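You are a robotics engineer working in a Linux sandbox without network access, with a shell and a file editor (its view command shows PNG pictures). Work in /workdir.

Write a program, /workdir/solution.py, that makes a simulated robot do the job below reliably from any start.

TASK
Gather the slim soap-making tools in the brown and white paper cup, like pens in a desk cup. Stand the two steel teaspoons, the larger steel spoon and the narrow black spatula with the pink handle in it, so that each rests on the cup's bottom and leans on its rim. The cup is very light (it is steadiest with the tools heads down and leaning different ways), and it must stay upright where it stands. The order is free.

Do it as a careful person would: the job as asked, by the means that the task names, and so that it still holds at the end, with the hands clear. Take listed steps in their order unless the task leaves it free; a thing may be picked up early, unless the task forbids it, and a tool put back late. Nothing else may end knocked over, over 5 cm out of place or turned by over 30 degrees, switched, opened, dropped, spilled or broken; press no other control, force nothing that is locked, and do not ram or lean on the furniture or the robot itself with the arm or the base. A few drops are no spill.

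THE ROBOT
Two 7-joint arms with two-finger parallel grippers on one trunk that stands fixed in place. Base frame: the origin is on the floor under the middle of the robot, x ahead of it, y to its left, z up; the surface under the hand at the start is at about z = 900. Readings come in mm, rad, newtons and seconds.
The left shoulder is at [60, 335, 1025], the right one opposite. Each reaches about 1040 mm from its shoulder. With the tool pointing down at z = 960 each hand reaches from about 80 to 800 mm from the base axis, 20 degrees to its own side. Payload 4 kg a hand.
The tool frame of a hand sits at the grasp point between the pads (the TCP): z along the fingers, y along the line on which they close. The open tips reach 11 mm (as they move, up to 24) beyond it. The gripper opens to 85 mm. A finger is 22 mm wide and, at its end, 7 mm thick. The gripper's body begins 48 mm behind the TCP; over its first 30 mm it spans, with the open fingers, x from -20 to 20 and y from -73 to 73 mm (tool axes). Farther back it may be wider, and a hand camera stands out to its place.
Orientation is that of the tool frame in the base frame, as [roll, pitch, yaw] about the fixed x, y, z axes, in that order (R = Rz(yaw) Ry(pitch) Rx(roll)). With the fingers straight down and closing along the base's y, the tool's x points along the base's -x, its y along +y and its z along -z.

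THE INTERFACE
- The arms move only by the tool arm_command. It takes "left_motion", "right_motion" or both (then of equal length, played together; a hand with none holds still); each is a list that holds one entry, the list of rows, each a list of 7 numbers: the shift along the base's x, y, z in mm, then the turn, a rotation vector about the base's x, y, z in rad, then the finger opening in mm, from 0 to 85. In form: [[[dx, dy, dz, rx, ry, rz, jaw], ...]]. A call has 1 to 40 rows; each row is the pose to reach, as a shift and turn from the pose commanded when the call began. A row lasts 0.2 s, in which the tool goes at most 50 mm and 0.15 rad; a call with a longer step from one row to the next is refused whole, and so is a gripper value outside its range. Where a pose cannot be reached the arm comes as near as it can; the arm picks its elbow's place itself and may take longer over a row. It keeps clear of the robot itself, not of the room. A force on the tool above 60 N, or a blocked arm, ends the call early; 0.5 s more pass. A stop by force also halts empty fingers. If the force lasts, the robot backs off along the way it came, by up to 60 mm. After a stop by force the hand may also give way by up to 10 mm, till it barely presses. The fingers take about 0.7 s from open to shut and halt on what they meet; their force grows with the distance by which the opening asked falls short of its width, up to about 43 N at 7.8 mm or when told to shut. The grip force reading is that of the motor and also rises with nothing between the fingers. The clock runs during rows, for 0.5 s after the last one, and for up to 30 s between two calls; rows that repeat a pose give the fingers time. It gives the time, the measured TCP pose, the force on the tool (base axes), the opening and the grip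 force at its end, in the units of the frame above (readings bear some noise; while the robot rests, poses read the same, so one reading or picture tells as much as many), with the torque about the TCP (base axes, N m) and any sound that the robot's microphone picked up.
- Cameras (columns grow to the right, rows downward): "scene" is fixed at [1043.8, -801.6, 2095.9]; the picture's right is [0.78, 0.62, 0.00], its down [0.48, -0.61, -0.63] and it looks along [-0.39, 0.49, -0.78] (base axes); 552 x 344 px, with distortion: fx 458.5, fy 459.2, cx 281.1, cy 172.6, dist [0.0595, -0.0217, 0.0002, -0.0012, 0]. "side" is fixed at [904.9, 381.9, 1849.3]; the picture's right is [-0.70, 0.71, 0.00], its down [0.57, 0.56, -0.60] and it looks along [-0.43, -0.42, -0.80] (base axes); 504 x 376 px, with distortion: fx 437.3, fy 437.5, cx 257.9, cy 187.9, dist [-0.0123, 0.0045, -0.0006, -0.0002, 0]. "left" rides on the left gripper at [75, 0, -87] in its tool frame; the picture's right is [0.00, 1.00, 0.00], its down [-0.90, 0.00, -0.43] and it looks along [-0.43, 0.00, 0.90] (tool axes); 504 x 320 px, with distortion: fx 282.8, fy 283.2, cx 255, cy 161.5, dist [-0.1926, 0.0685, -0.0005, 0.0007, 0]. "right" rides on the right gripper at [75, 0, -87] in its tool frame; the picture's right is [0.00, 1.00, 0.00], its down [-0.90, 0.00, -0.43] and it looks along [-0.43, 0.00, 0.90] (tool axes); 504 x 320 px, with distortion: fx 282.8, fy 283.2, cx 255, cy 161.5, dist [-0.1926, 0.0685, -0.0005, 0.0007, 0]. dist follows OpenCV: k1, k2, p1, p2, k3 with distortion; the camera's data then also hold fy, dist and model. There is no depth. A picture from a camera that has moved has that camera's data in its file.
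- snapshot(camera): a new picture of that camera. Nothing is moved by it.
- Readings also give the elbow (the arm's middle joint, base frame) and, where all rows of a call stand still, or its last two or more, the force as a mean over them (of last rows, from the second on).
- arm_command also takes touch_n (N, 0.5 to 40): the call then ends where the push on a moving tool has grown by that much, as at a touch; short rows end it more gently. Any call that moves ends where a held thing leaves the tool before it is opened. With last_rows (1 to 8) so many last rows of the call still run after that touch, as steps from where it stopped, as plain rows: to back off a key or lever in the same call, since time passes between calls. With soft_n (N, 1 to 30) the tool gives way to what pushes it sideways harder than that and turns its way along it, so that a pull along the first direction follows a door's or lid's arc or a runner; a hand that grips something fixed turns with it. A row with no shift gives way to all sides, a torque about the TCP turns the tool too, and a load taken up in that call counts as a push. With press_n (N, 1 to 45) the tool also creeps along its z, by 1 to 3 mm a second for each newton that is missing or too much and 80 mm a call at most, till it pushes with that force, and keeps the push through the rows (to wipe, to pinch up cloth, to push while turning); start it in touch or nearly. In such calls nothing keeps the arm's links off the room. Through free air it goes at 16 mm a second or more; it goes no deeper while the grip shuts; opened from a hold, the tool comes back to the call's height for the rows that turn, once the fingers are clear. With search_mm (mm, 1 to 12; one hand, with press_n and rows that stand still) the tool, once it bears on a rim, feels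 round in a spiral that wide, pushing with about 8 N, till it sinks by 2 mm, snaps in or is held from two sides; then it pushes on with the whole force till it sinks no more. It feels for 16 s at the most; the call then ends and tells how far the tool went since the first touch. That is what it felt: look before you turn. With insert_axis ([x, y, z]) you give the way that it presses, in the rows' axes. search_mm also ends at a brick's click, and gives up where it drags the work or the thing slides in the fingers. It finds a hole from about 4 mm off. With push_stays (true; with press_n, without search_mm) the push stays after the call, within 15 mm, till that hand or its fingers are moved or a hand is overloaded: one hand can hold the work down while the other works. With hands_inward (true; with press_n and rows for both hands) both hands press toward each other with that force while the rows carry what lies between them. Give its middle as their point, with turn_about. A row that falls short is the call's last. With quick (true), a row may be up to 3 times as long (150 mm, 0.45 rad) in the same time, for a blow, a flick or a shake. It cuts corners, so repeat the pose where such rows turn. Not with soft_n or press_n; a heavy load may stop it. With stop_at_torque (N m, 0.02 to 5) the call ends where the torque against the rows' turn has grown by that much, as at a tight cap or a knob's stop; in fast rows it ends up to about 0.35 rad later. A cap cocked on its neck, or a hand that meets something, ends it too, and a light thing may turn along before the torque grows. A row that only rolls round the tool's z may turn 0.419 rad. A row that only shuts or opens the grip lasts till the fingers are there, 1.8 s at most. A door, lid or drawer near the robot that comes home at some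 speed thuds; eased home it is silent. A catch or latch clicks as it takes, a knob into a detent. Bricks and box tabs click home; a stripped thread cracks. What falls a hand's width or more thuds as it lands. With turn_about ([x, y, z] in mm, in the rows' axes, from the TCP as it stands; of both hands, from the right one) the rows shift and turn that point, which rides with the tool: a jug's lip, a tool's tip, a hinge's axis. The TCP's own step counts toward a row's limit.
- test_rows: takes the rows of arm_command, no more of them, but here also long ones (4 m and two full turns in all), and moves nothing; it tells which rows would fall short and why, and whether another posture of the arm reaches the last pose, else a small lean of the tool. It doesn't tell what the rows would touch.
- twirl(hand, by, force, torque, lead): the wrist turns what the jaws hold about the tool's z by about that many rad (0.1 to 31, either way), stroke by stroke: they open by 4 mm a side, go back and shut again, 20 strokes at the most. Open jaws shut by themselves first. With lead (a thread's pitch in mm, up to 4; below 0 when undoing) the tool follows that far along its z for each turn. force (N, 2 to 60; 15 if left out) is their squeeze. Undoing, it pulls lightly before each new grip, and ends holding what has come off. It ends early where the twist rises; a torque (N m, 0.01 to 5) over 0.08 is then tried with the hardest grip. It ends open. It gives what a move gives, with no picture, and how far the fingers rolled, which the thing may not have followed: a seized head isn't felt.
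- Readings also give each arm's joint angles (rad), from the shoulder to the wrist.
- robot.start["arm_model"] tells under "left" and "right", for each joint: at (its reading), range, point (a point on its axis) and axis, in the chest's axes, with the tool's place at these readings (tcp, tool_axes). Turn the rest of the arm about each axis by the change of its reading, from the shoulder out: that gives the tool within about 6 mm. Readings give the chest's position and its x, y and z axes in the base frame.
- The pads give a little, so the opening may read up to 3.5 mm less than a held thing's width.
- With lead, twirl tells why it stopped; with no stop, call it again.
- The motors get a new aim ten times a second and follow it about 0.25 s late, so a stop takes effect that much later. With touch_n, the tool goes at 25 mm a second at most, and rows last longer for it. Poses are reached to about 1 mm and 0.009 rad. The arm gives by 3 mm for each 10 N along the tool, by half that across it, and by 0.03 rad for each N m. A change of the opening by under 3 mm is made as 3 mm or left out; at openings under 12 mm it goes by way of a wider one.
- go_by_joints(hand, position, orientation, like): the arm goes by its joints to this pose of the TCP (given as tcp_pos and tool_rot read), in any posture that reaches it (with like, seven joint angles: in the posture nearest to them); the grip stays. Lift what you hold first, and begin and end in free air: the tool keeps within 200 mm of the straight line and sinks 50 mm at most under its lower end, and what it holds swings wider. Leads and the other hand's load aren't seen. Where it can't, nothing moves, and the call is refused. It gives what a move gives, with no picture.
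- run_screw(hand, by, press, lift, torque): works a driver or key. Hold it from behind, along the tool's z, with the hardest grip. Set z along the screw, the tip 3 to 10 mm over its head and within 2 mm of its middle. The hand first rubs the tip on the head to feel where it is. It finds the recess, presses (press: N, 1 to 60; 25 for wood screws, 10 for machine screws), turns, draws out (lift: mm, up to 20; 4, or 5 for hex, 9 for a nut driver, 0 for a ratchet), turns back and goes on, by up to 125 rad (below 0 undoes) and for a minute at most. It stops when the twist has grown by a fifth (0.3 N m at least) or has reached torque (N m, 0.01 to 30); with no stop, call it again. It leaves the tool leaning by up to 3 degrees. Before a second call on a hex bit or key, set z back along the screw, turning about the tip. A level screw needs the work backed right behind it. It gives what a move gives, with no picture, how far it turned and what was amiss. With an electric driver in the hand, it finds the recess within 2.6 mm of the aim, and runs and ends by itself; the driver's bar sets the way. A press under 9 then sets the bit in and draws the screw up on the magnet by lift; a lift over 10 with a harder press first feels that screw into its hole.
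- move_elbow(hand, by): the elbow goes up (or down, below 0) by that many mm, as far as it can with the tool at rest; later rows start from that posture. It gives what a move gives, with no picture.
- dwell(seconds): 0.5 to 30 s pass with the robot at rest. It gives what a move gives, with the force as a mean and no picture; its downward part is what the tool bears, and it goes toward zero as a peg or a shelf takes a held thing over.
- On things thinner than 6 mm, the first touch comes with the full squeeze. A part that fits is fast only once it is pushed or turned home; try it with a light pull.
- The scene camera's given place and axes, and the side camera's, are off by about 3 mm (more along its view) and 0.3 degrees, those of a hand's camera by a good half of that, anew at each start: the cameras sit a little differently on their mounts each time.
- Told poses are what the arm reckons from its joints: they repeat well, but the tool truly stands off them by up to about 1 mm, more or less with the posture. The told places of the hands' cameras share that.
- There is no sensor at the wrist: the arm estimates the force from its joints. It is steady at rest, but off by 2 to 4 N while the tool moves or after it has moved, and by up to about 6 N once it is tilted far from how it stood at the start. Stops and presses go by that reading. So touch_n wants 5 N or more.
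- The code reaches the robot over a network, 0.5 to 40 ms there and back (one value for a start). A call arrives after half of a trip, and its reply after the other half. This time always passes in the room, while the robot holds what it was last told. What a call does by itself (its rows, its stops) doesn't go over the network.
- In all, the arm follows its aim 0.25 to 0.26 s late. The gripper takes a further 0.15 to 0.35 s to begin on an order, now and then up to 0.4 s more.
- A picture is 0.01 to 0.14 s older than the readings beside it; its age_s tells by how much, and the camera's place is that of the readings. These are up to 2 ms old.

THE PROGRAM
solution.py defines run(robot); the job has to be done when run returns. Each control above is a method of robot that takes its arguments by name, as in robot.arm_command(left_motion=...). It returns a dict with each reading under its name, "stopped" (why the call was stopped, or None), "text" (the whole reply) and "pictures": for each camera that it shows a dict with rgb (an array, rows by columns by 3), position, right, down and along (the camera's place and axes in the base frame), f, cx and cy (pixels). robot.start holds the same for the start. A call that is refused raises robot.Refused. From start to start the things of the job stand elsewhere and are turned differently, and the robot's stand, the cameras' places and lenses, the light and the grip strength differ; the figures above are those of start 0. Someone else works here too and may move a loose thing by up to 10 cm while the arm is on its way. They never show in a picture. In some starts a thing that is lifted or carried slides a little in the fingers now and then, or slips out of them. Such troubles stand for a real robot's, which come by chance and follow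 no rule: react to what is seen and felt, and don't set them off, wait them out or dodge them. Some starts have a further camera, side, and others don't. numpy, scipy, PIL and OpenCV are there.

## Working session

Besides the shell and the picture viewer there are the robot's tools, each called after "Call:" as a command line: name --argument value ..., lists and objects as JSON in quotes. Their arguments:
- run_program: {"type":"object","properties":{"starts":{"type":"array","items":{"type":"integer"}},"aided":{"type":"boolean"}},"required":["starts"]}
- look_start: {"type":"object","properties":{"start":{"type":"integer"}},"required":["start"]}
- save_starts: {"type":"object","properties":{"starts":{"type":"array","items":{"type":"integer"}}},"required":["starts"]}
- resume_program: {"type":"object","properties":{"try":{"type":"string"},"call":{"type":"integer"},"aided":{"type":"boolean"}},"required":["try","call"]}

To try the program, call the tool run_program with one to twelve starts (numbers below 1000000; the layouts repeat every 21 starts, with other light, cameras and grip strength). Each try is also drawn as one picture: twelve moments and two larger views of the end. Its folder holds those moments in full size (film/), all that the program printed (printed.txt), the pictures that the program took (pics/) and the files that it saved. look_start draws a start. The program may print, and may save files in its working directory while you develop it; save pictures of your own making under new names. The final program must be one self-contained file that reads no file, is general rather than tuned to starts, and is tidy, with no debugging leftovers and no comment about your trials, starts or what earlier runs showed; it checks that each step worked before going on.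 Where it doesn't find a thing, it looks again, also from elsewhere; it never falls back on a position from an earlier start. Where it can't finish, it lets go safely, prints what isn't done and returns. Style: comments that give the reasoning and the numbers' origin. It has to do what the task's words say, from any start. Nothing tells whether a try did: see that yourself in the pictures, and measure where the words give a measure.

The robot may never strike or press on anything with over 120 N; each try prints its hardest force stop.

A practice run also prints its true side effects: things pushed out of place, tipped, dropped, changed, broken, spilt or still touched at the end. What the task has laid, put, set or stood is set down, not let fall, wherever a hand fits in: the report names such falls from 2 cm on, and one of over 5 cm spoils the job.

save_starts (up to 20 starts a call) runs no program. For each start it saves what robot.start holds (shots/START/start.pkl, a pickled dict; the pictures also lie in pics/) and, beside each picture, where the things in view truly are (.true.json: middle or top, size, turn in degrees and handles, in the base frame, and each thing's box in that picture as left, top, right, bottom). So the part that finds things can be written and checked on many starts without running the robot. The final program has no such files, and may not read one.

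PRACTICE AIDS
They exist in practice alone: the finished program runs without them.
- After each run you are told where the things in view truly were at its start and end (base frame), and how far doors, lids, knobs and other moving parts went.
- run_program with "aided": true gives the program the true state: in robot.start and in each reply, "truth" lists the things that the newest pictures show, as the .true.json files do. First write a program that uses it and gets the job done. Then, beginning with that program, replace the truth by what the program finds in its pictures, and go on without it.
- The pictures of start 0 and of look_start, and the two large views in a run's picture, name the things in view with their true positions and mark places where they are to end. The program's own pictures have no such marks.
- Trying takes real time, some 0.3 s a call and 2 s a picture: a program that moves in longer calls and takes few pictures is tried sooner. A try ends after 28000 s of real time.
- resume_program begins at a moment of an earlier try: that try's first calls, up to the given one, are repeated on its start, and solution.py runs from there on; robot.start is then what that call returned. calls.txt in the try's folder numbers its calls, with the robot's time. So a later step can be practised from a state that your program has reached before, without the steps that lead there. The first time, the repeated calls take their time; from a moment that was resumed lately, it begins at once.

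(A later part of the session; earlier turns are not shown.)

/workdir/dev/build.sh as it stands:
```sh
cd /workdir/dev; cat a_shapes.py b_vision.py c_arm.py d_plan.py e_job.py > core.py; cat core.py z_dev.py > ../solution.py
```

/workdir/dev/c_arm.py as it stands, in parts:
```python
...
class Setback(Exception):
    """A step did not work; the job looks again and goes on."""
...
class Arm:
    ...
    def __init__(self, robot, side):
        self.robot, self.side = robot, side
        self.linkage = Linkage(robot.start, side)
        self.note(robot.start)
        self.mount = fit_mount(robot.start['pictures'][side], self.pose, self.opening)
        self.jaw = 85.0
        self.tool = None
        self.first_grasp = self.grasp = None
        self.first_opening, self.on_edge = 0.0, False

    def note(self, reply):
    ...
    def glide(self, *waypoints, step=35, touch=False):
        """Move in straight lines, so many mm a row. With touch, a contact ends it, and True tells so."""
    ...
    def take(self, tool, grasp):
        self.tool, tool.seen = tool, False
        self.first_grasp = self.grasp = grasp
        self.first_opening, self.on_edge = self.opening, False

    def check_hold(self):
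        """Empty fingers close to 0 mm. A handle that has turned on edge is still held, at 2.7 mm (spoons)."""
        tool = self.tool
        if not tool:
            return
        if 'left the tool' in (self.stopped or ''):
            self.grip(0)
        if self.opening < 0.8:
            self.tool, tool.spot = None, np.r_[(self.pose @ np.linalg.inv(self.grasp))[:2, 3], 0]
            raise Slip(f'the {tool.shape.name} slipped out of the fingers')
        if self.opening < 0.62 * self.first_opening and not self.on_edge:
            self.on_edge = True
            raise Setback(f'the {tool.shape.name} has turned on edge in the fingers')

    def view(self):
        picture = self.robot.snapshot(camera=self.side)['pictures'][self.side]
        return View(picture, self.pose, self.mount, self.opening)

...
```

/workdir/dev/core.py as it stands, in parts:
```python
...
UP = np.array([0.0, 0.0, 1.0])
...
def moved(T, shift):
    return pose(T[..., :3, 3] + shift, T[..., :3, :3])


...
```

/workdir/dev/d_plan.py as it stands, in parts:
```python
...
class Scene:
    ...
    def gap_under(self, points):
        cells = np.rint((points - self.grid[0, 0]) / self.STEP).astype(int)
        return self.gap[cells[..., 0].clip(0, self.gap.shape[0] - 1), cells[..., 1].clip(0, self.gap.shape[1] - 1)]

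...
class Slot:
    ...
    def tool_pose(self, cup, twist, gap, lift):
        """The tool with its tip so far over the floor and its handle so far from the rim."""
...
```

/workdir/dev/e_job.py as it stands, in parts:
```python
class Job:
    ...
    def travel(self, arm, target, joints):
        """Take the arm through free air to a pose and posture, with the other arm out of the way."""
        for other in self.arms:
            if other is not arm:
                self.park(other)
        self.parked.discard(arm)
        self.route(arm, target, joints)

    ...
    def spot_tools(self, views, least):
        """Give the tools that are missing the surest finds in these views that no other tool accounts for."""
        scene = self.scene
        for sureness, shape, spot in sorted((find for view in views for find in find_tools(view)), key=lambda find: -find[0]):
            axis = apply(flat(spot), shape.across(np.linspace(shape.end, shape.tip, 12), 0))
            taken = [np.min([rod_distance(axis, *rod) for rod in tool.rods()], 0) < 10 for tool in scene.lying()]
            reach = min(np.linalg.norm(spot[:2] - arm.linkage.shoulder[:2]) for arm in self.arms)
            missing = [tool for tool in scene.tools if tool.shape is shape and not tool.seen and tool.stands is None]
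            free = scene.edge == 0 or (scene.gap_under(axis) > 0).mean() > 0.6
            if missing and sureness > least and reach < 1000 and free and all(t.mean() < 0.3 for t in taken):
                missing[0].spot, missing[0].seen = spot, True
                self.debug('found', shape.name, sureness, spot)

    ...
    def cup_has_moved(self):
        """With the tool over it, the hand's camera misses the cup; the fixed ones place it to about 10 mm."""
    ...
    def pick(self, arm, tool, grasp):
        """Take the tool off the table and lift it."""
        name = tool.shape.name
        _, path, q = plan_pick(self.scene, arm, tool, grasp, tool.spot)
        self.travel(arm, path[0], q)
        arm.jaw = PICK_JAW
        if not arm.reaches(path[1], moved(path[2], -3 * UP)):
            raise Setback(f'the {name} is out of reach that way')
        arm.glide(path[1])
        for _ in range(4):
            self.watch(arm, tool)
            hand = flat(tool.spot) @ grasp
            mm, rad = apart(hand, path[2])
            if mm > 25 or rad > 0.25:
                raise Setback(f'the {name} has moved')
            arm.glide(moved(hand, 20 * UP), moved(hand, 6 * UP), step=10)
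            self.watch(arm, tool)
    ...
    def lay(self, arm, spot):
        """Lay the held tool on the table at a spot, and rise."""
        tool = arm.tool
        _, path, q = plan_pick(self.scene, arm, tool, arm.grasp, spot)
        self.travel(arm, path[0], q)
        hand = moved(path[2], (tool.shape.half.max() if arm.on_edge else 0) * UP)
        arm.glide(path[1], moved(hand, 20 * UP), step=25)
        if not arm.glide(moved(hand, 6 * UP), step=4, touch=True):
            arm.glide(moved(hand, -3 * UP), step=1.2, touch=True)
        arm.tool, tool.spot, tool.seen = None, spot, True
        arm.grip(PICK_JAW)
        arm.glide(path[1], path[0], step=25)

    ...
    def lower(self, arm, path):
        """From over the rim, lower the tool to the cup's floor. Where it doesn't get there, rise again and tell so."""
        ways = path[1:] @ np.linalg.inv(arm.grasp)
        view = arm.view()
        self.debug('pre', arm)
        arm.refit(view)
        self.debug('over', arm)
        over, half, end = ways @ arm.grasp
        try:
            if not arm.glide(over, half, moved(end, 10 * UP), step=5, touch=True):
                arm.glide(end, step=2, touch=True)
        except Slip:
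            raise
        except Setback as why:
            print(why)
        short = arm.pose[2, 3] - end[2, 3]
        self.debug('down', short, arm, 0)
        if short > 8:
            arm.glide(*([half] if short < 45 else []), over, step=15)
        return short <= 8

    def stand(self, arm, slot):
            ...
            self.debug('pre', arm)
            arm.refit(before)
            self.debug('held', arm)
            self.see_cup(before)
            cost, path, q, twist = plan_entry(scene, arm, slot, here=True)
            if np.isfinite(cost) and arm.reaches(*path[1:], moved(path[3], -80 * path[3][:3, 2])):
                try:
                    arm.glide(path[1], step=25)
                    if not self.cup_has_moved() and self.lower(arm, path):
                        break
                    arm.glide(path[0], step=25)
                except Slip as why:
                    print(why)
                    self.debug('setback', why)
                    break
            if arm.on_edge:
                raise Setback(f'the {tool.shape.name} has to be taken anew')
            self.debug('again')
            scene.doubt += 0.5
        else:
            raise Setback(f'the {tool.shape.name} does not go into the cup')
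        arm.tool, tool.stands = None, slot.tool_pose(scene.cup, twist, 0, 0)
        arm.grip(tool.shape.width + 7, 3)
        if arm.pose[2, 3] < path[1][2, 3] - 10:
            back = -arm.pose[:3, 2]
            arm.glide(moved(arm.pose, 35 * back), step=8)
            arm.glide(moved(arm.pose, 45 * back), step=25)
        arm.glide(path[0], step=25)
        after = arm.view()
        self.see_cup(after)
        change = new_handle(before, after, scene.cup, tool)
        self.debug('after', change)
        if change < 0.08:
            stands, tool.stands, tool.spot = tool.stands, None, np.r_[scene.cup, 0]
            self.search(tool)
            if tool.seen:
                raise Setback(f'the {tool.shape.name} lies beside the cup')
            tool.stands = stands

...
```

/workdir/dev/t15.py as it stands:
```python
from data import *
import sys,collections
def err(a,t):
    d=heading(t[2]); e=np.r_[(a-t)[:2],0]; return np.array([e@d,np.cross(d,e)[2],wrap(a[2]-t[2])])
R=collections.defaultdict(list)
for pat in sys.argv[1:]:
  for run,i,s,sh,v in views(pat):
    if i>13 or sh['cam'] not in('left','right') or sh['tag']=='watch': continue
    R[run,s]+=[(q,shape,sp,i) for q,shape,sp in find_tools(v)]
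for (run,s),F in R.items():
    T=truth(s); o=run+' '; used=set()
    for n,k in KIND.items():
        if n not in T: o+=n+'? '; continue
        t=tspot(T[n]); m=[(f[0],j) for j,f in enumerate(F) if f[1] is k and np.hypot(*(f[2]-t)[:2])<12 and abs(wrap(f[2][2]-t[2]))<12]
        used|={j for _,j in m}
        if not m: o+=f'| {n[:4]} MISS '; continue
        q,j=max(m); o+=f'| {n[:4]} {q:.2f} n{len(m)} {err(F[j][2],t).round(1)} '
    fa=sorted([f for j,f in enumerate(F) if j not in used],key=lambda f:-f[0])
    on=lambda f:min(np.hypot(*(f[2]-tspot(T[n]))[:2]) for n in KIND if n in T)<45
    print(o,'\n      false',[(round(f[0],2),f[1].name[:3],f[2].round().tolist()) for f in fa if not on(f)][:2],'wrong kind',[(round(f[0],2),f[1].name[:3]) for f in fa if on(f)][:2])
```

```bash
cd /workdir/dev && cat > ed.py <<'E'
def sub(f,a,b):
    s=open('/workdir/dev/'+f).read(); assert s.count(a)==1,(f,a,s.count(a)); open('/workdir/dev/'+f,'w').write(s.replace(a,b))
E
python - <<'E'
from ed import sub
sub('c_arm.py',"        self.first_opening, self.on_edge = 0.0, False\n","        self.first_opening = 0.0\n")
sub('c_arm.py',"        self.first_opening, self.on_edge = self.opening, False\n","""        self.first_opening = self.opening

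    def on_edge(self):
        \"\"\"Whether the flat handle has turned on edge in the fingers.\"\"\"
        return self.opening < 0.62 * self.first_opening
""")
sub('c_arm.py',"""        if self.opening < 0.62 * self.first_opening and not self.on_edge:
            self.on_edge = True
            raise Setback(f'the {tool.shape.name} has turned on edge in the fingers')
""","")
sub('e_job.py',"if arm.on_edge else 0","if arm.on_edge() else 0")
sub('e_job.py',"""        try:
            if not arm.glide(over, half, moved(end, 10 * UP), step=5, touch=True):
                arm.glide(end, step=2, touch=True)
        except Slip:
            raise
        except Setback as why:
            print(why)
""","""        if not arm.glide(over, half, moved(end, 10 * UP), step=5, touch=True):
            arm.glide(end, step=2, touch=True)
""")
sub('e_job.py',"""            if arm.on_edge:
                raise Setback(f'the {tool.shape.name} has to be taken anew')
""","")
sub('e_job.py',"""            self.travel(arm, path[0], q)
            before = arm.view()
""","""            self.travel(arm, path[0], q)
            if arm.on_edge():
                raise Setback(f'the {tool.shape.name} has turned on edge in the fingers')
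            before = arm.view()
""")
sub('e_job.py',"if not self.cup_has_moved() and self.lower(arm, path):","if not arm.on_edge() and not self.cup_has_moved() and self.lower(arm, path):")
sub('e_job.py',"        arm.tool, tool.stands = None, slot.tool_pose(scene.cup, twist, 0, 0)\n","        slipped, arm.tool, tool.stands = arm.tool is None, None, slot.tool_pose(scene.cup, twist, 0, 0)\n")
sub('e_job.py',"if change < 0.08:","if slipped or change < 0.08:")
sub('e_job.py',"""            free = scene.edge == 0 or (scene.gap_under(axis) > 0).mean() > 0.6
""","""            free = scene.edge == 0 or (scene.gap_under(axis) > 0).mean() > 0.6
            free = free and (scene.cup is None or np.linalg.norm(axis[:, :2] - scene.cup, axis=1).min() > 30)
""")
E
sh build.sh; python t15.py '016*' 2>&1 | cut -c1-260
```

```text
016_start0 | mica 1.43 n4 [-0.9 -0.5  0.2] | teas 1.45 n4 [ 1.6  0.2 -0.3] | spoo 1.64 n5 [-0.6 -1.5  0.1] | sili 2.02 n5 [ 0.6  3.3 -0.3]  
      false [(1.0, 'tea', [760.0, 220.0, -2.0]), (0.96, 'tea', [795.0, 228.0, 183.0])] wrong kind [(1.25, 'tea'), (1.2, 'tea')]
016_start14 | mica 1.40 n3 [ 0.6 -0.6  0.6] | teas 1.56 n5 [-0.4 -1.3  0.7] | spoo 1.65 n3 [0.2 0.6 0.1] | sili 2.03 n7 [-0.   0.3 -0.5]  
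      false [(1.07, 'tea', [712.0, 332.0, 184.0]), (1.04, 'tea', [753.0, 324.0, 184.0])] wrong kind [(1.34, 'tea'), (1.19, 'lar')]
016_start3 | mica 1.60 n3 [-0.8  0.4  0.7] | teas 1.55 n4 [-0.2 -1.4 -0.8] | spoo 1.64 n4 [ 0.1  0.7 -0.2] | sili 2.04 n6 [ 0.2 -0.4 -0.3]  
      false [(1.1, 'tea', [843.0, 332.0, 185.0]), (0.99, 'tea', [890.0, 294.0, 356.0])] wrong kind [(1.33, 'tea'), (1.2, 'tea')]
016_start7 | mica 1.33 n3 [0.4 0.  1.4] | teas 1.66 n7 [-0.4  1.6  0.1] | spoo 1.63 n5 [2.4 0.4 0.6] | sili 2.00 n2 [ 0.2 -0.8 -0.1]  
      false [(1.15, 'tea', [695.0, 220.0, 184.0]), (1.1, 'tea', [827.0, 222.0, 358.0])] wrong kind [(1.25, 'lar'), (1.21, 'tea')]
```

Call:
run_program --starts '[6,9,11,12,13,16]' --aided true

```text
start 6: the program ran to its end; ended at 332 s after 226 calls; force stops 0; side effects: none; picture: runs/017_start6/film.png
truly, at the start (base frame, mm): mica spoon middle [742.0, 211.0, 907.0], turned -2.0 degrees; used cup top [619.0, 70.0, 905.0], turned 85.0 degrees; teaspoon middle [553.0, 265.0, 907.0], turned 69.0 degrees; spoon middle [431.0, 50.0, 909.0], turned -135.0 degrees; silicone spatula middle [706.0, -147.0, 904.0], turned 174.0 degrees; used paper cup middle [619.0, 70.0, 956.0], turned 85.0 degrees
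truly, at the end (base frame, mm): mica spoon middle [644.0, 57.0, 973.0], turned 132.0 degrees; used cup top [619.0, 70.0, 905.0], turned 85.0 degrees; teaspoon middle [644.0, 87.0, 974.0], turned -163.0 degrees; spoon middle [587.0, 61.0, 998.0], turned 17.0 degrees; silicone spatula middle [605.0, 102.0, 1019.0], turned 107.0 degrees; used paper cup middle [619.0, 70.0, 956.0], turned 85.0 degrees; nozzle cap middle [704.0, -532.0, 1061.0], turned -70.0 degrees; titanium dioxide bottle middle [704.0, -532.0, 975.0], turned -70.0 degrees; digital scale tare button middle [694.0, 480.0, 919.0], slid to -0.0 (shut 0.0, open 2.0)
truly, parts that move: digital scale tare button slides from 0 (shut) to 2 (open) mm: -0 at the start, -0 to -0 on the way, -0 at the end; timer dial turns from 0 (shut) to 355 (open) degrees: 0 at the start, 0 to 0 on the way, 0 at the end
the teaspoon is no longer where it was
the teaspoon slipped out of the fingers

start 9: the program ran to its end; ended at 325 s after 222 calls; force stops 0; side effects: none; picture: runs/017_start9/film.png
truly, at the start (base frame, mm): mica spoon middle [629.0, 338.0, 907.0], turned 109.0 degrees; used cup top [783.0, 165.0, 905.0], turned -65.0 degrees; teaspoon middle [410.0, 134.0, 907.0], turned -79.0 degrees; spoon middle [730.0, -41.0, 909.0], turned 177.0 degrees; silicone spatula middle [583.0, -346.0, 904.0], turned -96.0 degrees; used paper cup middle [783.0, 165.0, 956.0], turned -65.0 degrees
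truly, at the end (base frame, mm): mica spoon middle [800.0, 185.0, 972.0], turned -161.0 degrees; used cup top [783.0, 165.0, 905.0], turned -65.0 degrees; teaspoon middle [812.0, 169.0, 973.0], turned -156.0 degrees; spoon middle [753.0, 153.0, 998.0], turned 13.0 degrees; silicone spatula middle [793.0, 131.0, 1020.0], turned -69.0 degrees; used paper cup middle [783.0, 165.0, 956.0], turned -65.0 degrees; nozzle cap middle [704.0, -532.0, 1061.0], turned -70.0 degrees; titanium dioxide bottle middle [704.0, -532.0, 975.0], turned -70.0 degrees; digital scale tare button middle [694.0, 480.0, 919.0], slid to -0.0 (shut 0.0, open 2.0)
truly, parts that move: digital scale tare button slides from 0 (shut) to 2 (open) mm: -0 at the start, -0 to -0 on the way, -0 at the end; timer dial turns from 0 (shut) to 355 (open) degrees: 0 at the start, 0 to 0 on the way, 0 at the end

start 11: the program ran to its end; ended at 724 s after 588 calls; force stops 0; side effects: none; picture: runs/017_start11/film.png
truly, at the start (base frame, mm): mica spoon middle [566.0, 249.0, 907.0], turned -144.0 degrees; used cup top [607.0, 8.0, 905.0], turned -63.0 degrees; teaspoon middle [431.0, 17.0, 907.0], turned 176.0 degrees; spoon middle [530.0, -379.0, 909.0], turned -165.0 degrees; silicone spatula middle [719.0, -184.0, 904.0], turned -64.0 degrees; used paper cup middle [607.0, 8.0, 956.0], turned -63.0 degrees
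truly, at the end (base frame, mm): mica spoon middle [650.0, 11.0, 973.0], turned 161.0 degrees; teaspoon middle [649.0, 29.0, 972.0], turned 137.0 degrees; spoon middle [594.0, 36.0, 997.0], turned -27.0 degrees; silicone spatula middle [637.0, 48.0, 1018.0], turned 60.0 degrees; used paper cup middle [625.0, 22.0, 956.0], turned -74.0 degrees; nozzle cap middle [704.0, -632.0, 1061.0], turned -70.0 degrees; digital scale tare button middle [694.0, 380.0, 919.0], slid to -0.0 (shut 0.0, open 2.0); titanium dioxide bottle middle [704.0, -632.0, 975.0], turned -70.0 degrees
truly, parts that move: digital scale tare button slides from 0 (shut) to 2 (open) mm: -0 at the start, -0 to -0 on the way, -0 at the end; timer dial turns from 0 (shut) to 355 (open) degrees: 0 at the start, 0 to 0 on the way, 0 at the end
the teaspoon slipped out of the fingers
the teaspoon slipped out of the fingers
the teaspoon slipped out of the fingers
the teaspoon slipped out of the fingers
the teaspoon has turned on edge in the fingers
the teaspoon has moved
the spatula does not keep still
the spatula does not keep still
the spatula does not keep still
the spatula does not keep still
the spatula does not keep still
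the spatula has moved

start 12: the program ran to its end; ended at 2160 s after 1437 calls; force stops 0; side effects: none; picture: runs/017_start12/film.png
truly, at the start (base frame, mm): mica spoon middle [484.0, 132.0, 907.0], turned 4.0 degrees; used cup top [747.0, 111.0, 905.0], turned -49.0 degrees; teaspoon middle [502.0, -8.0, 907.0], turned -62.0 degrees; spoon middle [502.0, -327.0, 909.0], turned 139.0 degrees; silicone spatula middle [657.0, -177.0, 904.0], turned -7.0 degrees; used paper cup middle [747.0, 111.0, 956.0], turned -49.0 degrees
truly, at the end (base frame, mm): mica spoon middle [707.0, 59.0, 969.0], turned 107.0 degrees; used cup top [714.0, 77.0, 905.0], turned -27.0 degrees; teaspoon middle [736.0, 85.0, 971.0], turned -144.0 degrees; spoon middle [727.0, 45.0, 995.0], turned 76.0 degrees; silicone spatula middle [626.0, -161.0, 904.0], turned -121.0 degrees; used paper cup middle [714.0, 77.0, 956.0], turned -27.0 degrees; nozzle cap middle [654.0, -582.0, 1061.0], turned -70.0 degrees; titanium dioxide bottle middle [654.0, -582.0, 975.0], turned -70.0 degrees; digital scale tare button middle [644.0, 430.0, 919.0], slid to -0.0 (shut 0.0, open 2.0)
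truly, parts that move: digital scale tare button slides from 0 (shut) to 2 (open) mm: -0 at the start, -0 to -0 on the way, -0 at the end; timer dial turns from 0 (shut) to 355 (open) degrees: 0 at the start, 0 to 0 on the way, 0 at the end
the teaspoon slipped out of the fingers
the teaspoon slipped out of the fingers
the larger spoon slipped out of the fingers
the larger spoon has moved
the larger spoon has turned on edge in the fingers
the larger spoon has moved
the larger spoon has turned on edge in the fingers
the larger spoon slipped out of the fingers
the larger spoon has turned on edge in the fingers
the larger spoon is no longer where it was
the larger spoon has turned on edge in the fingers
the larger spoon is no longer where it was
the larger spoon has turned on edge in the fingers
the larger spoon is no longer where it was
the larger spoon has turned on edge in the fingers
the larger spoon is no longer where it was
the spatula does not go into the cup
the spatula does not go into the cup
the spatula does not go into the cup
the spatula does not go into the cup
the spatula does not go into the cup
the spatula does not go into the cup
the spatula does not go into the cup
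the spatula does not go into the cup
the spatula does not go into the cup
the spatula does not go into the cup
the spatula does not go into the cup
the spatula does not go into the cup
the spatula does not go into the cup
the spatula does not go into the cup
the spatula does not go into the cup
Not done: a spatula does not stand in the cup.

start 13: the program ran to its end; ended at 280 s after 185 calls; force stops 0; side effects: none; picture: runs/017_start13/film.png
truly, at the start (base frame, mm): mica spoon middle [416.0, 86.0, 907.0], turned -110.0 degrees; used cup top [733.0, 170.0, 905.0], turned 99.0 degrees; teaspoon middle [479.0, 289.0, 907.0], turned 138.0 degrees; spoon middle [679.0, -177.0, 909.0], turned -168.0 degrees; silicone spatula middle [442.0, -369.0, 904.0], turned -130.0 degrees; used paper cup middle [733.0, 170.0, 956.0], turned 99.0 degrees
truly, at the end (base frame, mm): mica spoon middle [750.0, 193.0, 973.0], turned -149.0 degrees; teaspoon middle [760.0, 173.0, 973.0], turned -146.0 degrees; spoon middle [708.0, 148.0, 999.0], turned 52.0 degrees; silicone spatula middle [708.0, 194.0, 1019.0], turned 128.0 degrees; used paper cup middle [733.0, 170.0, 956.0], turned 99.0 degrees; nozzle cap middle [704.0, -532.0, 1061.0], turned -70.0 degrees; titanium dioxide bottle middle [704.0, -532.0, 975.0], turned -70.0 degrees; digital scale tare button middle [694.0, 480.0, 919.0], slid to -0.0 (shut 0.0, open 2.0)
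truly, parts that move: digital scale tare button slides from 0 (shut) to 2 (open) mm: -0 at the start, -0 to -0 on the way, -0 at the end; timer dial turns from 0 (shut) to 355 (open) degrees: 0 at the start, 0 to 0 on the way, 0 at the end

start 16: the program ran to its end; ended at 1417 s after 1008 calls; force stops 0; side effects: used cup was pushed out of place; picture: runs/017_start16/film.png
truly, at the start (base frame, mm): mica spoon middle [578.0, 242.0, 907.0], turned 149.0 degrees; used cup top [867.0, 15.0, 905.0], turned 107.0 degrees; teaspoon middle [427.0, 202.0, 907.0], turned -32.0 degrees; spoon middle [649.0, -260.0, 909.0], turned -7.0 degrees; silicone spatula middle [723.0, -115.0, 904.0], turned -1.0 degrees; used paper cup middle [867.0, 15.0, 956.0], turned 107.0 degrees; digital scale tare button middle [694.0, 430.0, 919.0], slid to -0.0 (shut 0.0, open 2.0)
truly, at the end (base frame, mm): mica spoon middle [838.0, -39.0, 967.0], turned 100.0 degrees; used cup top [834.0, -29.0, 905.0], turned 154.0 degrees; teaspoon middle [838.0, -19.0, 967.0], turned -77.0 degrees; spoon middle [835.0, -122.0, 909.0], turned -148.0 degrees; silicone spatula middle [826.0, 3.0, 1019.0], turned 77.0 degrees; used paper cup middle [834.0, -29.0, 956.0], turned 154.0 degrees; nozzle cap middle [704.0, -582.0, 1061.0], turned -70.0 degrees; titanium dioxide bottle middle [704.0, -582.0, 975.0], turned -70.0 degrees; digital scale tare button middle [694.0, 430.0, 919.0], slid to -0.0 (shut 0.0, open 2.0)
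truly, parts that move: digital scale tare button slides from 0 (shut) to 2 (open) mm: -0 at the start, -0 to -0 on the way, -0 at the end; timer dial turns from 0 (shut) to 355 (open) degrees: 0 at the start, 0 to 0 on the way, 0 at the end
the teaspoon slipped out of the fingers
the teaspoon slipped out of the fingers
the teaspoon slipped out of the fingers
the teaspoon slipped out of the fingers
the teaspoon slipped out of the fingers
the fingers did not close on the handle of the teaspoon
the teaspoon has moved
the teaspoon slipped out of the fingers
the teaspoon does not keep still
the teaspoon slipped out of the fingers
the teaspoon slipped out of the fingers
the larger spoon does not go into the cup
the larger spoon slipped out of the fingers
the larger spoon slipped out of the fingers
the larger spoon slipped out of the fingers
the larger spoon slipped out of the fingers
the larger spoon slipped out of the fingers
the larger spoon slipped out of the fingers
the spatula does not go into the cup
the left arm fell short of a pose
Not done: a larger spoon does not stand in the cup.
```

```bash
cd /workdir && python dev/lg.py '017_start6' '017_start9' '017_start13' '017_start11' | cut -c1-330
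```

```text
== 017_start6
 survey 46.2
 46.2 teaspoon 0.08 left 32 shut 8.4 -1,-1,-0/-0 pre +0,+0,+0/+0 held +1,+1,-0/+1 over +1,+1,+1/+1 down 0.08 +0,+1,+1/-0 new 0.29 cup [619, 70] feet [-2]
 109.3 teaspoon 1.71 left 38 W(0.67,[-2.5, 5.3, -0.2],#25) W(0.05,[-77.8, 60.1, 1.8],#26) [the teaspoon is no longer where it was #26]
 128.3 teaspoon 2.0 left 26 W(0.49,[0.3, 0.8, 0.8],#30) W(0.48,[0.2, 0.8, 0.7],#31) shut 8.4 +0,-1,-1/+13 [the teaspoon slipped out of the fingers #32]
 152.9 teaspoon 27.54 left 26 REGRASP 2.54 left 15.0 shut 6.8 +1,-1,-0/+13
 183.7 teaspoon 0.15 right 32 shut 8.4 -1,+0,+0/+13 pre -1,+0,+0/+2 held -2,+1,+2/+0 over +0,-1,+2/-1 down 0.04 +2,-4,-2/+14 CUPERR [-3.1, -0.8] new 0.23 cup [619, 70] feet [-4, -2]
 231.2 larger spoon 0.68 left 32 shut 10.8 -1,+1,-1/-0 pre -2,+0,-6/+6 held +2,+0,-2/+1 over +2,+2,-2/+0 down 1.18 +2,+2,-1/+0 new 0.21 cup [619, 70] feet [-4, -2, -1]
 274.5 spatula 0.11 right 35 shut 14.4 +2,+0,+0/-0 pre +1,-0,+1/+0 held +1,-0,+0/+0 CUPERR [-2.8, -2.2] over +1,+0,+0/+0 down 0.36 +0,-0,+0/-0 CUPERR [-2.0, -2.1] new 0.3 cup [619, 70] feet [-3, -2, -1, -2] [END real 410 cup [619.0, 70.0] tilt 0 | mica r28 az-27 z68 foot-3 t100 | teas r30 az34 z69 foot-2 t82 | spoo r33 az-164 z9
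== 017_start9
 survey 44.4
 44.4 teaspoon 0.43 left 32 shut 8.5 +0,+1,+0/-0 pre -0,+0,+0/+0 held +0,+0,+0/+0 over -0,+0,-0/+1 down 0.01 -1,+1,-0/+0 new 0.24 cup [783, 165] feet [-2]
 100.3 teaspoon 16.91 left 32 REGRASP 4.94 left -54.0 shut 6.4 -2,+0,-1/+2
 129.5 teaspoon 0.25 right 26 shut 8.5 -2,-0,-1/-0 pre -1,+2,-0/-0 held +1,+1,-0/-0 CUPERR [-3.2, 1.0] over +0,+2,+0/+0 down 62.2 +1,+2,+0/+1 [again #40] held +0,+1,-1/-0 CUPERR [-3.0, 0.6] over +0,+1,-0/+0 down 0.03 +1,+2,+0/-0 CUPERR [-2.8, 1.0] new 0.25 cup [783, 165] feet [-4, -2]
 192.2 larger spoon inf left 38 REGRASP 1.14 right -30.0 shut 8.5 -1,+0,-0/+1
 228.8 larger spoon 0.11 left 38 shut 10.8 +1,-0,+0/-0 [REFUSED go_by_joints it found no way there; nothing moved] pre -0,-0,+0/+0 held -0,+0,+1/-0 over -1,+2,+0/+1 down 0.39 +0,+1,-1/+1 new 0.22 cup [783, 165] feet [-4, -2, -2]
 268.2 spatula 0.22 right 29 shut 14.4 -0,-1,-1/-0 pre +1,+1,+0/-0 held +0,+2,+1/-1 CUPERR [-3.2, 1.5] over +1,+2,+0/+0 down 0.08 +2,+2,+0/+0 CUPERR [-2.8, 1.0] new 0.3 cup [783, 165] feet [-4, -2, -2, -1] [END real 411 cup [783.0, 165.0] tilt 0 | mica r26 az50 z67 foot-4 t77 | teas r29 az8 z68 foot-2 t80 | spoo r32 az-158 z93 f
== 017_start13
 survey 45.0
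 45.0 teaspoon 0.32 left 32 shut 8.4 -0,+0,+0/-0 pre -0,+0,-0/-0 held -0,+0,-0/-0 over +0,-0,-1/+1 down -1.32 -0,-0,-1/+1 new 0.26 cup [733, 170] feet [-2]
 100.2 teaspoon 0.44 left 26 shut 8.4 +0,-1,+0/-0 pre +0,-0,-0/+0 held +1,-0,-0/+0 over +1,-1,-1/+2 down 0.09 +0,-0,-1/+2 new 0.26 cup [733, 170] feet [-2, -3]
 160.3 larger spoon inf left 38 REGRASP 0.9 right -15.0 shut 9.2 -0,+0,+0/+2
 195.2 larger spoon 0.09 left 38 shut 10.8 +0,+0,+0/-0 pre -0,+1,-0/-0 held +0,+0,-0/-0 over -0,-1,-0/-0 down -0.4 -1,+0,-1/-0 new 0.22 cup [733, 170] feet [-2, -3, -2]
 235.2 spatula 0.5 right 29 shut 14.4 +0,-1,-0/-0 pre +0,+0,-0/-0 held +0,+0,-0/+0 CUPERR [-2.7, -2.4] over -0,+0,-1/-0 down 0.47 -0,-0,-0/-0 CUPERR [-3.3, -2.6] new 0.3 cup [733, 170] feet [-2, -3, -2, -2] [END real 337 cup [733.0, 170.0] tilt 0 | mica r29 az54 z68 foot-2 t80 | teas r27 az6 z68 foot-3 t79 | spoo r33 az-139 z94 
== 017_start11
 survey 47.3
 47.3 teaspoon 13.0 left 26 REGRASP 0.55 left 1.0 shut 6.9 +0,+1,+0/+3
 98.3 teaspoon 0.03 left 32 shut 8.5 +1,+0,+1/+3 [the teaspoon slipped out of the fingers #24]
 125.7 teaspoon 0.08 left 32 shut 8.5 -0,-1,+1/-0 [the teaspoon slipped out of the fingers #31]
 159.4 teaspoon 2.42 left 26 shut 8.5 +1,+2,+0/+13 [the teaspoon slipped out of the fingers #37]
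 198.1 teaspoon 21.08 right 26 REGRASP 1.03 left 1.0 W(0.49,[0.8, 1.5, 1.0],#44) shut 6.9 +0,+1,-0/+3 [the teaspoon slipped out of the fingers #46]
 231.3 teaspoon 0.07 left 32 shut 8.5 +0,-1,+0/+18 pre +0,+0,+0/+3 held -0,+0,+1/+2 over -0,+1,+1/-1 down 0.92 +0,+1,+1/-0 new 0.26 cup [607, 8] feet [-9, -2]
 269.9 teaspoon inf left 32 REGRASP 56.32 right -54.0 shut 6.4 -2,+1,+0/+16
 315.4 teaspoon 0.07 left 32 shut 8.5 +2,-1,+1/+18 [the teaspoon has turned on edge in the fingers #67]
 375.8 teaspoon 0.02 left 32 [the teaspoon has moved #70]
 383.4 teaspoon 0.29 left 26 shut 8.5 +1,-2,+0/+13 pre +0,+1,+0/+3 held -0,+1,+2/+0 over +0,+1,+0/+2 down -0.08 +0,-2,-2/+14 new 0.29 cup [618, 21] feet [-3, -5]
 427.6 larger spoon 1.78 right 26 shut 10.8 +0,+1,-0/-0 pre -4,+1,-10/+11 held +2,+1,-3/+2 CUPERR [-2.7, -1.2] over +3,+0,-4/+4 down 0.25 +4,+1,-5/+4 new 0.15 cup [620, 22] feet [-3, -6, -2]
 491.6 spatula inf left 35 REGRASP 1.81 right -1.0 W(0.6,[-3.3, 6.5, 0.6],#93) W(0.63,[-2.8, 5.0, 0.5],#94) W(0.52,[-10.3, 21.3, 0.2],#95) W(0.54,[-10.3, 20.7, 0.3],#96) W(0.6,[-6.6, 11.8, 0.2],#97) W(0.55,[-8.2, 16.4, 0.2],#99) W(0.55,[-11.4, 22.9, 0.2],#100) W(0.59,[-6.9, 14.4, 0.1],#101) W(0.52,[-10.3, 21.5, 0.2],#103) W(0.53
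 525.2 spatula inf left 35 REGRASP 1.71 right -1.0 W(0.55,[-8.0, 17.5, 0.3],#109) W(0.56,[-7.1, 14.4, 0.2],#110) W(0.52,[-11.2, 22.2, 0.2],#111) W(0.52,[-12.9, 25.4, 0.3],#112) W(0.58,[-7.9, 14.1, 0.2],#113) W(0.55,[-9.8, 20.2, 0.3],#115) W(0.53,[-13.1, 26.7, 0.2],#116) W(0.6,[-6.5, 12.9, 0.2],#117) W(0.54,[-7.2, 14.0, 0.2],#119
 550.0 spatula inf left 35 REGRASP 1.81 right -1.0 W(0.56,[-7.3, 14.5, 0.2],#125) W(0.54,[-9.9, 20.0, 0.2],#127) W(0.53,[-11.6, 23.6, 0.3],#128) W(0.6,[-6.4, 13.5, 0.2],#129) W(0.54,[-6.9, 14.1, 0.2],#131) W(0.54,[-11.8, 23.9, 0.2],#132) W(0.59,[-6.9, 13.6, 0.2],#133) W(0.63,[-2.0, 3.9, 0.2],#134) W(0.53,[-10.8, 22.1, 0.3],#135)
 574.8 spatula inf left 35 REGRASP 1.97 right -1.0 W(0.53,[-7.3, 15.9, 0.1],#141) W(0.53,[-8.6, 17.3, 0.2],#143) W(0.53,[-11.6, 22.8, 0.3],#144) W(0.59,[-6.7, 14.0, 0.2],#145) W(0.64,[-2.3, 4.5, 0.2],#146) W(0.53,[-7.8, 15.3, 0.2],#147) W(0.53,[-12.7, 25.3, 0.3],#148) W(0.59,[-7.6, 14.6, 0.2],#149) W(0.63,[-2.6, 5.1, -0.0],#150)
 599.5 spatula inf left 35 REGRASP 1.77 right -1.0 W(0.54,[-8.0, 17.9, 0.3],#157) W(0.54,[-10.0, 20.0, 0.2],#160) W(0.54,[-11.5, 23.1, 0.2],#161) W(0.6,[-6.9, 13.4, 0.2],#162) W(0.63,[-1.9, 4.3, -0.1],#163) W(0.54,[-9.3, 18.7, 0.2],#164) W(0.53,[-12.6, 25.3, 0.2],#165) W(0.59,[-7.1, 13.5, 0.1],#166) W(0.63,[-2.3, 4.1, 0.2],#167)
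 624.9 spatula inf left 35 REGRASP 2.15 right -1.0 W(0.53,[-8.8, 18.3, 0.3],#174) W(0.55,[-7.5, 15.2, 0.2],#175) W(0.52,[-11.1, 22.4, 0.2],#176) W(0.52,[-11.0, 22.5, 0.2],#177) W(0.57,[-6.9, 13.5, 0.1],#178) [the spatula has moved #179] [TEST right hand would fall short: row 1 (row 1: joint 4 at its end (1 is at the shoulder); s
 636.3 spatula inf left 35 REGRASP 2.08 right -15.0 shut 14.5 -1,+0,-1/+1
 674.3 spatula 0.58 left 35 shut 14.5 +0,-2,-0/-0 pre -2,+1,-6/+5 held +2,+1,-2/+1 over +2,+2,-1/+1 down 0.17 +2,+2,-2/+0 CUPERR [1.7, 2.5] new 0.3 cup [625, 22] feet [-3, -4, -1, -3] [END real 885 cup [625.0, 22.0] tilt 0 | mica r27 az-24 z68 foot-3 t81 | teas r25 az16 z67 foot-4 t88 | spoo r34 az156 z92 foot-1 t107 | sili r29 
```

```bash
cd /workdir && python dev/lg.py '017_start12' | cut -c1-400 | head -24;  python dev/lg.py '017_start16' | cut -c1-400
```

```text
== 017_start12
 survey 46.3
 46.3 teaspoon 0.08 right 32 shut 8.4 -0,+1,+0/-0 [the teaspoon slipped out of the fingers #19]
 91.6 teaspoon 0.06 right 32 shut 8.4 -1,+1,+1/+3 [the teaspoon slipped out of the fingers #26]
 124.5 teaspoon 0.06 right 32 shut 8.4 -0,+1,+1/+5 pre -3,-0,-0/+1 held -0,-0,+0/+0 over -0,-0,-0/-0 down -0.42 -1,-0,-0/+0 CUPERR [-2.2, -2.6] new 0.23 cup [747, 111] feet [-2]
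 166.8 teaspoon 0.08 left 32 shut 8.4 +0,+0,-0/-0 pre -0,+0,-1/+0 held +0,+0,-1/+0 over -0,+0,-0/-0 down -0.4 +0,-0,-0/+0 new 0.26 cup [747, 111] feet [-2, -3]
 208.7 larger spoon 0.96 right 26 shut 10.8 +0,-0,+0/-0 [the larger spoon slipped out of the fingers #54]
 254.9 larger spoon 8.55 right 26 REGRASP 0.7 right 1.0 W(0.47,[-1.3, -0.6, -0.2],#56) W(0.47,[-1.0, -0.7, -0.1],#57) W(0.43,[-1.2, -0.4, -0.2],#58) W(0.44,[-1.1, -0.4, -0.3],#59) shut 7.9 -0,-1,+0/+14
 289.7 larger spoon 0.13 right 38 W(0.39,[0.9, -10.9, 6.6],#61) [the larger spoon has moved #62]
 296.4 larger spoon 0.1 right 38 shut 10.8 -2,-0,+0/+14 [the larger spoon has turned on edge in the fingers #68]
 349.2 larger spoon 0.12 right 38 W(0.41,[-0.2, -1.8, 2.2],#69) [the larger spoon has moved #70]
 354.4 larger spoon 0.18 right 38 REGRASP 0.71 right 1.0 W(0.47,[1.2, 0.1, 0.3],#71) W(0.46,[1.2, 0.1, 0.4],#72) W(0.42,[0.9, 0.2, 0.1],#73) W(0.42,[0.9, 0.2, 0.1],#74) shut 7.9 -0,-0,+1/+11
 381.7 larger spoon 0.24 right 38 shut 10.8 +0,+0,+0/+14 [the larger spoon has turned on edge in the fingers #80]
 433.9 larger spoon 0.19 right 38 W(0.54,[-5.3, -6.8, 1.4],#85) W(0.54,[-5.5, -6.9, 1.6],#88) W(0.54,[-5.8, -6.6, 1.5],#89) W(0.55,[-5.7, -6.5, 1.6],#90) W(0.52,[2.5, 3.4, 3.0],#93) shut 10.8 -1,-0,-0/+14 [the larger spoon slipped out of the fingers #95]
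 468.7 larger spoon 0.3 right 38 shut 10.8 -1,+2,+0/+18 [the larger spoon has turned on edge in the fingers #101]
 522.6 larger spoon 0.11 right 38 W(0.47,[-35.0, -20.0, -0.8],#102) W(0.29,[-27.5, -36.0, -3.7],#103) [the larger spoon is no longer where it was #103]
 534.7 larger spoon 0.13 right 38 REGRASP 0.84 right 1.0 W(0.48,[0.4, 0.1, 0.7],#105) W(0.47,[0.7, 0.1, 0.7],#106) W(0.43,[0.8, 0.4, 0.5],#107) W(0.44,[0.7, 0.0, 0.5],#108) shut 7.9 +0,-1,+1/+12
 563.1 larger spoon 0.21 right 38 shut 10.8 +3,+1,+0/+14 [the larger spoon has turned on edge in the fingers #114]
 615.3 larger spoon 0.42 right 38 W(0.29,[-7.3, 6.1, 4.9],#115) [the larger spoon is no longer where it was #115]
 629.4 larger spoon 0.51 right 32 shut 10.8 +3,+2,+0/+18 [the larger spoon has turned on edge in the fingers #121]
 683.4 larger spoon 0.42 right 32 REGRASP 0.7 right 1.0 W(0.3,[9.3, -11.0, -8.9],#122) [the larger spoon is no longer where it was #122]
 695.0 larger spoon 0.35 right 38 W(0.54,[-6.3, -6.5, 1.7],#127) shut 10.8 +2,-1,+0/+14 [the larger spoon has turned on edge in the fingers #129]
 749.4 larger spoon 0.46 right 38 W(0.3,[-4.7, 3.4, 3.0],#130) [the larger spoon is no longer where it was #130]
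 761.7 larger spoon 0.61 right 26 REGRASP 1.05 right 30.0 shut 8.4 -1,+1,+0/+18
== 017_start16
 survey 47.4
 47.4 teaspoon 1.06 right 26 shut 8.5 +2,+0,-0/-0 [the teaspoon slipped out of the fingers #18]
 92.8 teaspoon inf left 32 REGRASP 0.8 left 1.0 shut 6.9 -2,+1,+0/+1
 128.1 teaspoon 0.41 right 26 shut 8.5 -2,-1,-1/-0 [the teaspoon slipped out of the fingers #31]
 178.6 teaspoon 0.22 right 26 shut 8.5 +2,-1,+0/+12 [the teaspoon slipped out of the fingers #37]
 208.4 teaspoon 0.21 right 26 shut 8.5 -1,-1,-1/+14 [the teaspoon slipped out of the fingers #43]
 238.3 teaspoon 0.2 right 26 shut 8.5 +1,-1,-1/+19 [the teaspoon slipped out of the fingers #49]
 268.3 teaspoon 0.21 right 26 W(0.46,[0.6, 1.0, 2.0],#51) W(0.44,[-0.9, 2.2, -0.2],#52) W(0.42,[1.0, 0.5, 2.5],#53) W(0.44,[0.5, 0.4, 2.7],#54) [missed 2.8 #54] [the fingers did not close on the handle of the teaspoon #54]
 289.4 teaspoon 0.33 right 26 W(0.49,[2.5, -0.1, 4.1],#55) [the teaspoon has moved #56]
 295.2 teaspoon 0.48 right 26 shut 8.5 +0,-1,-1/+13 [the teaspoon slipped out of the fingers #61]
 319.9 teaspoon inf left 32 REGRASP 0.71 left 15.0 W(0.52,[0.2, 10.4, 0.2],#63) W(0.52,[0.3, 10.2, 0.2],#64) W(0.54,[0.3, 10.1, 0.3],#67) W(0.54,[0.3, 10.1, 0.4],#68) W(0.53,[1.9, 3.2, 2.7],#70) W(0.54,[0.1, 9.7, 0.4],#71) W(0.55,[-1.0, 10.0, -0.5],#72) W(0.51,[1.2, 12.7, 0.7],#73) W(0.52,[1.2, 13.0, 0.9],#74) W(0.52,[1.2, 12.8, 0.8],#75) shut 7.6 +13,-1,+2/+176
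 361.9 teaspoon 0.26 right 26 W(0.53,[-12.4, 6.8, -0.7],#77) W(0.53,[-11.9, 6.8, -0.8],#78) W(0.5,[-7.6, 4.7, -0.5],#83) W(0.5,[-7.3, 4.5, -0.4],#84) W(0.54,[-5.6, 3.8, -0.4],#85) W(0.54,[-5.3, 3.5, -0.5],#86) W(0.52,[-7.3, 3.8, -1.5],#89) W(0.52,[-8.0, 4.6, -1.1],#90) [the teaspoon does not keep still #92]
 390.6 teaspoon 0.38 right 26 REGRASP 0.61 left 15.0 shut 6.9 +3,-1,+2/+176
 421.8 teaspoon 0.58 right 32 W(0.49,[0.4, 1.1, 0.4],#98) W(0.51,[-14.0, 8.6, -0.8],#100) W(0.46,[-8.8, 6.1, 0.8],#101) W(0.47,[0.0, 1.5, 0.1],#105) W(0.43,[-3.5, 5.4, 2.0],#106) W(0.52,[-12.2, 8.3, -0.9],#107) W(0.52,[-12.7, 8.1, -0.8],#108) W(0.46,[-9.9, 5.7, -1.0],#109) W(0.46,[-1.2, 2.3, 0.3],#113) W(0.47,[-1.1, 2.0, 0.5],#114) shut 8.5 +1,-1,+1/+176 [the teaspoon slipped out of the fingers #1
 468.9 teaspoon 0.5 right 32 W(0.49,[0.9, 0.0, -0.8],#118) W(0.47,[2.0, 0.2, 0.2],#119) W(0.47,[1.6, 0.5, 0.2],#120) shut 8.5 -2,-1,+0/+176 [the teaspoon slipped out of the fingers #121]
 497.1 teaspoon 0.56 right 26 W(0.53,[-4.5, 2.7, -0.6],#123) W(0.54,[-4.8, 2.9, -0.4],#124) W(0.46,[-7.7, 3.6, -1.1],#125) W(0.47,[-14.7, 7.1, -0.5],#126) W(0.53,[-5.5, 2.9, -0.8],#127) W(0.51,[-5.9, 2.5, -1.4],#128) W(0.48,[-7.1, 3.2, -0.7],#129) W(0.48,[-7.9, 3.8, -0.3],#130) shut 8.7 +8,-0,+1/+176 pre +8,+1,+1/+61 held +5,+1,+1/+60 over +4,-0,+1/-17 down 1.84 +4,+0,+1/+2 new 02 cup [867, 17] fe
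 716.8 teaspoon inf left 32 REGRASP 1.91 right -54.0 W(0.57,[0.8, 3.8, -2.1],#171) W(0.6,[0.8, 3.6, -2.2],#172) shut 6.4 +3,+1,-0/+17
 748.6 teaspoon 0.29 left 26 shut 8.5 +2,+0,+1/+18 [REFUSED go_by_joints it found no way there; nothing moved] pre +0,+1,+1/+3 held +0,+1,+2/+2 over -1,+1,+2/+1 down 0.5 +0,+2,+1/+2 new 0.3 cup [867, 18] feet [-5, -4]
 793.0 larger spoon 0.27 right 38 shut 10.8 +0,-1,-0/+1 pre -2,+1,-3/+3 held +2,+1,-1/+1 over +1,+1,-0/-1 down 44.39 +1,+2,-1/-1 [again #193] held +1,+1,-1/-1 over +2,+1,-1/-1 down 44.57 +1,+1,-1/-1 [again #197] held +2,+1,-2/-0 over +2,+2,-1/-1 down 44.42 +1,+1,-2/+1 [again #201] [the larger spoon does not go into the cup #201]
 875.7 larger spoon 0.29 right 32 shut 10.8 +1,-1,-1/+4 [the larger spoon slipped out of the fingers #207]
 899.7 larger spoon 0.39 right 32 shut 10.8 +1,-0,-1/+2 [the larger spoon slipped out of the fingers #213]
 922.0 larger spoon 10.68 right 26 REGRASP 0.94 right 1.0 shut 8.1 -1,-0,-1/+1
 951.7 larger spoon 0.64 right 38 shut 10.8 -0,-0,+0/+2 [the larger spoon slipped out of the fingers #224]
 977.4 larger spoon 0.58 right 44 shut 10.8 +1,-1,-0/+4 [the larger spoon slipped out of the fingers #230]
 1006.4 larger spoon 0.74 right 32 shut 10.8 -0,-1,-1/+14 [the larger spoon slipped out of the fingers #236]
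 1031.2 larger spoon 0.57 right 44 shut 10.8 -1,-0,+0/+17 [the larger spoon slipped out of the fingers #242]
 1201.1 spatula inf left 35 REGRASP 1.07 right -12.0 shut 12.9 +0,+1,-0/-0
 1253.5 spatula 0.22 left 35 shut 14.5 +2,-1,+0/-0 pre +2,+1,+0/+0 held +1,+1,+1/-0 over +2,+1,+0/-0 down 35.99 +1,+2,-0/+0 [again #288] held +2,+0,+1/+0 over +2,+0,+0/+0 down 32.63 -3,+1,-0/+1 [again #292] held -1,+1,+2/-2 CUPERR [-2.3, 1.1] over -2,+1,+2/-3 down 35.39 -2,+2,+2/-3 [again #296] [the spatula does not go into the cup #296]
 1329.0 spatula 0.56 left 35 shut 14.5 +3,+0,+1/-0 [the left arm fell short of a pose #301]
 1353.3 spatula 0.47 left 41 shut 14.5 +2,+1,+1/+1 pre +1,+1,+1/-0 held +0,+0,+1/-0 over +0,+1,+1/-1 down 51.34 +0,+2,+1/-1 [again #310] held -2,+0,+2/-3 over -3,+1,+2/-2 down 41.23 -3,+1,+2/-3 [again #314] held -2,+1,+2/-2 CUPERR [-1.6, 3.4] over -5,+1,+3/-6 down 0.84 -5,+2,+4/-6 new 0.3 cup [834, -29] feet [-6, -5, -2] [END real 1904 cup [834.0, -29.0] tilt 0 | mica r11 az-68 z62 foot-6 t65 | te
```

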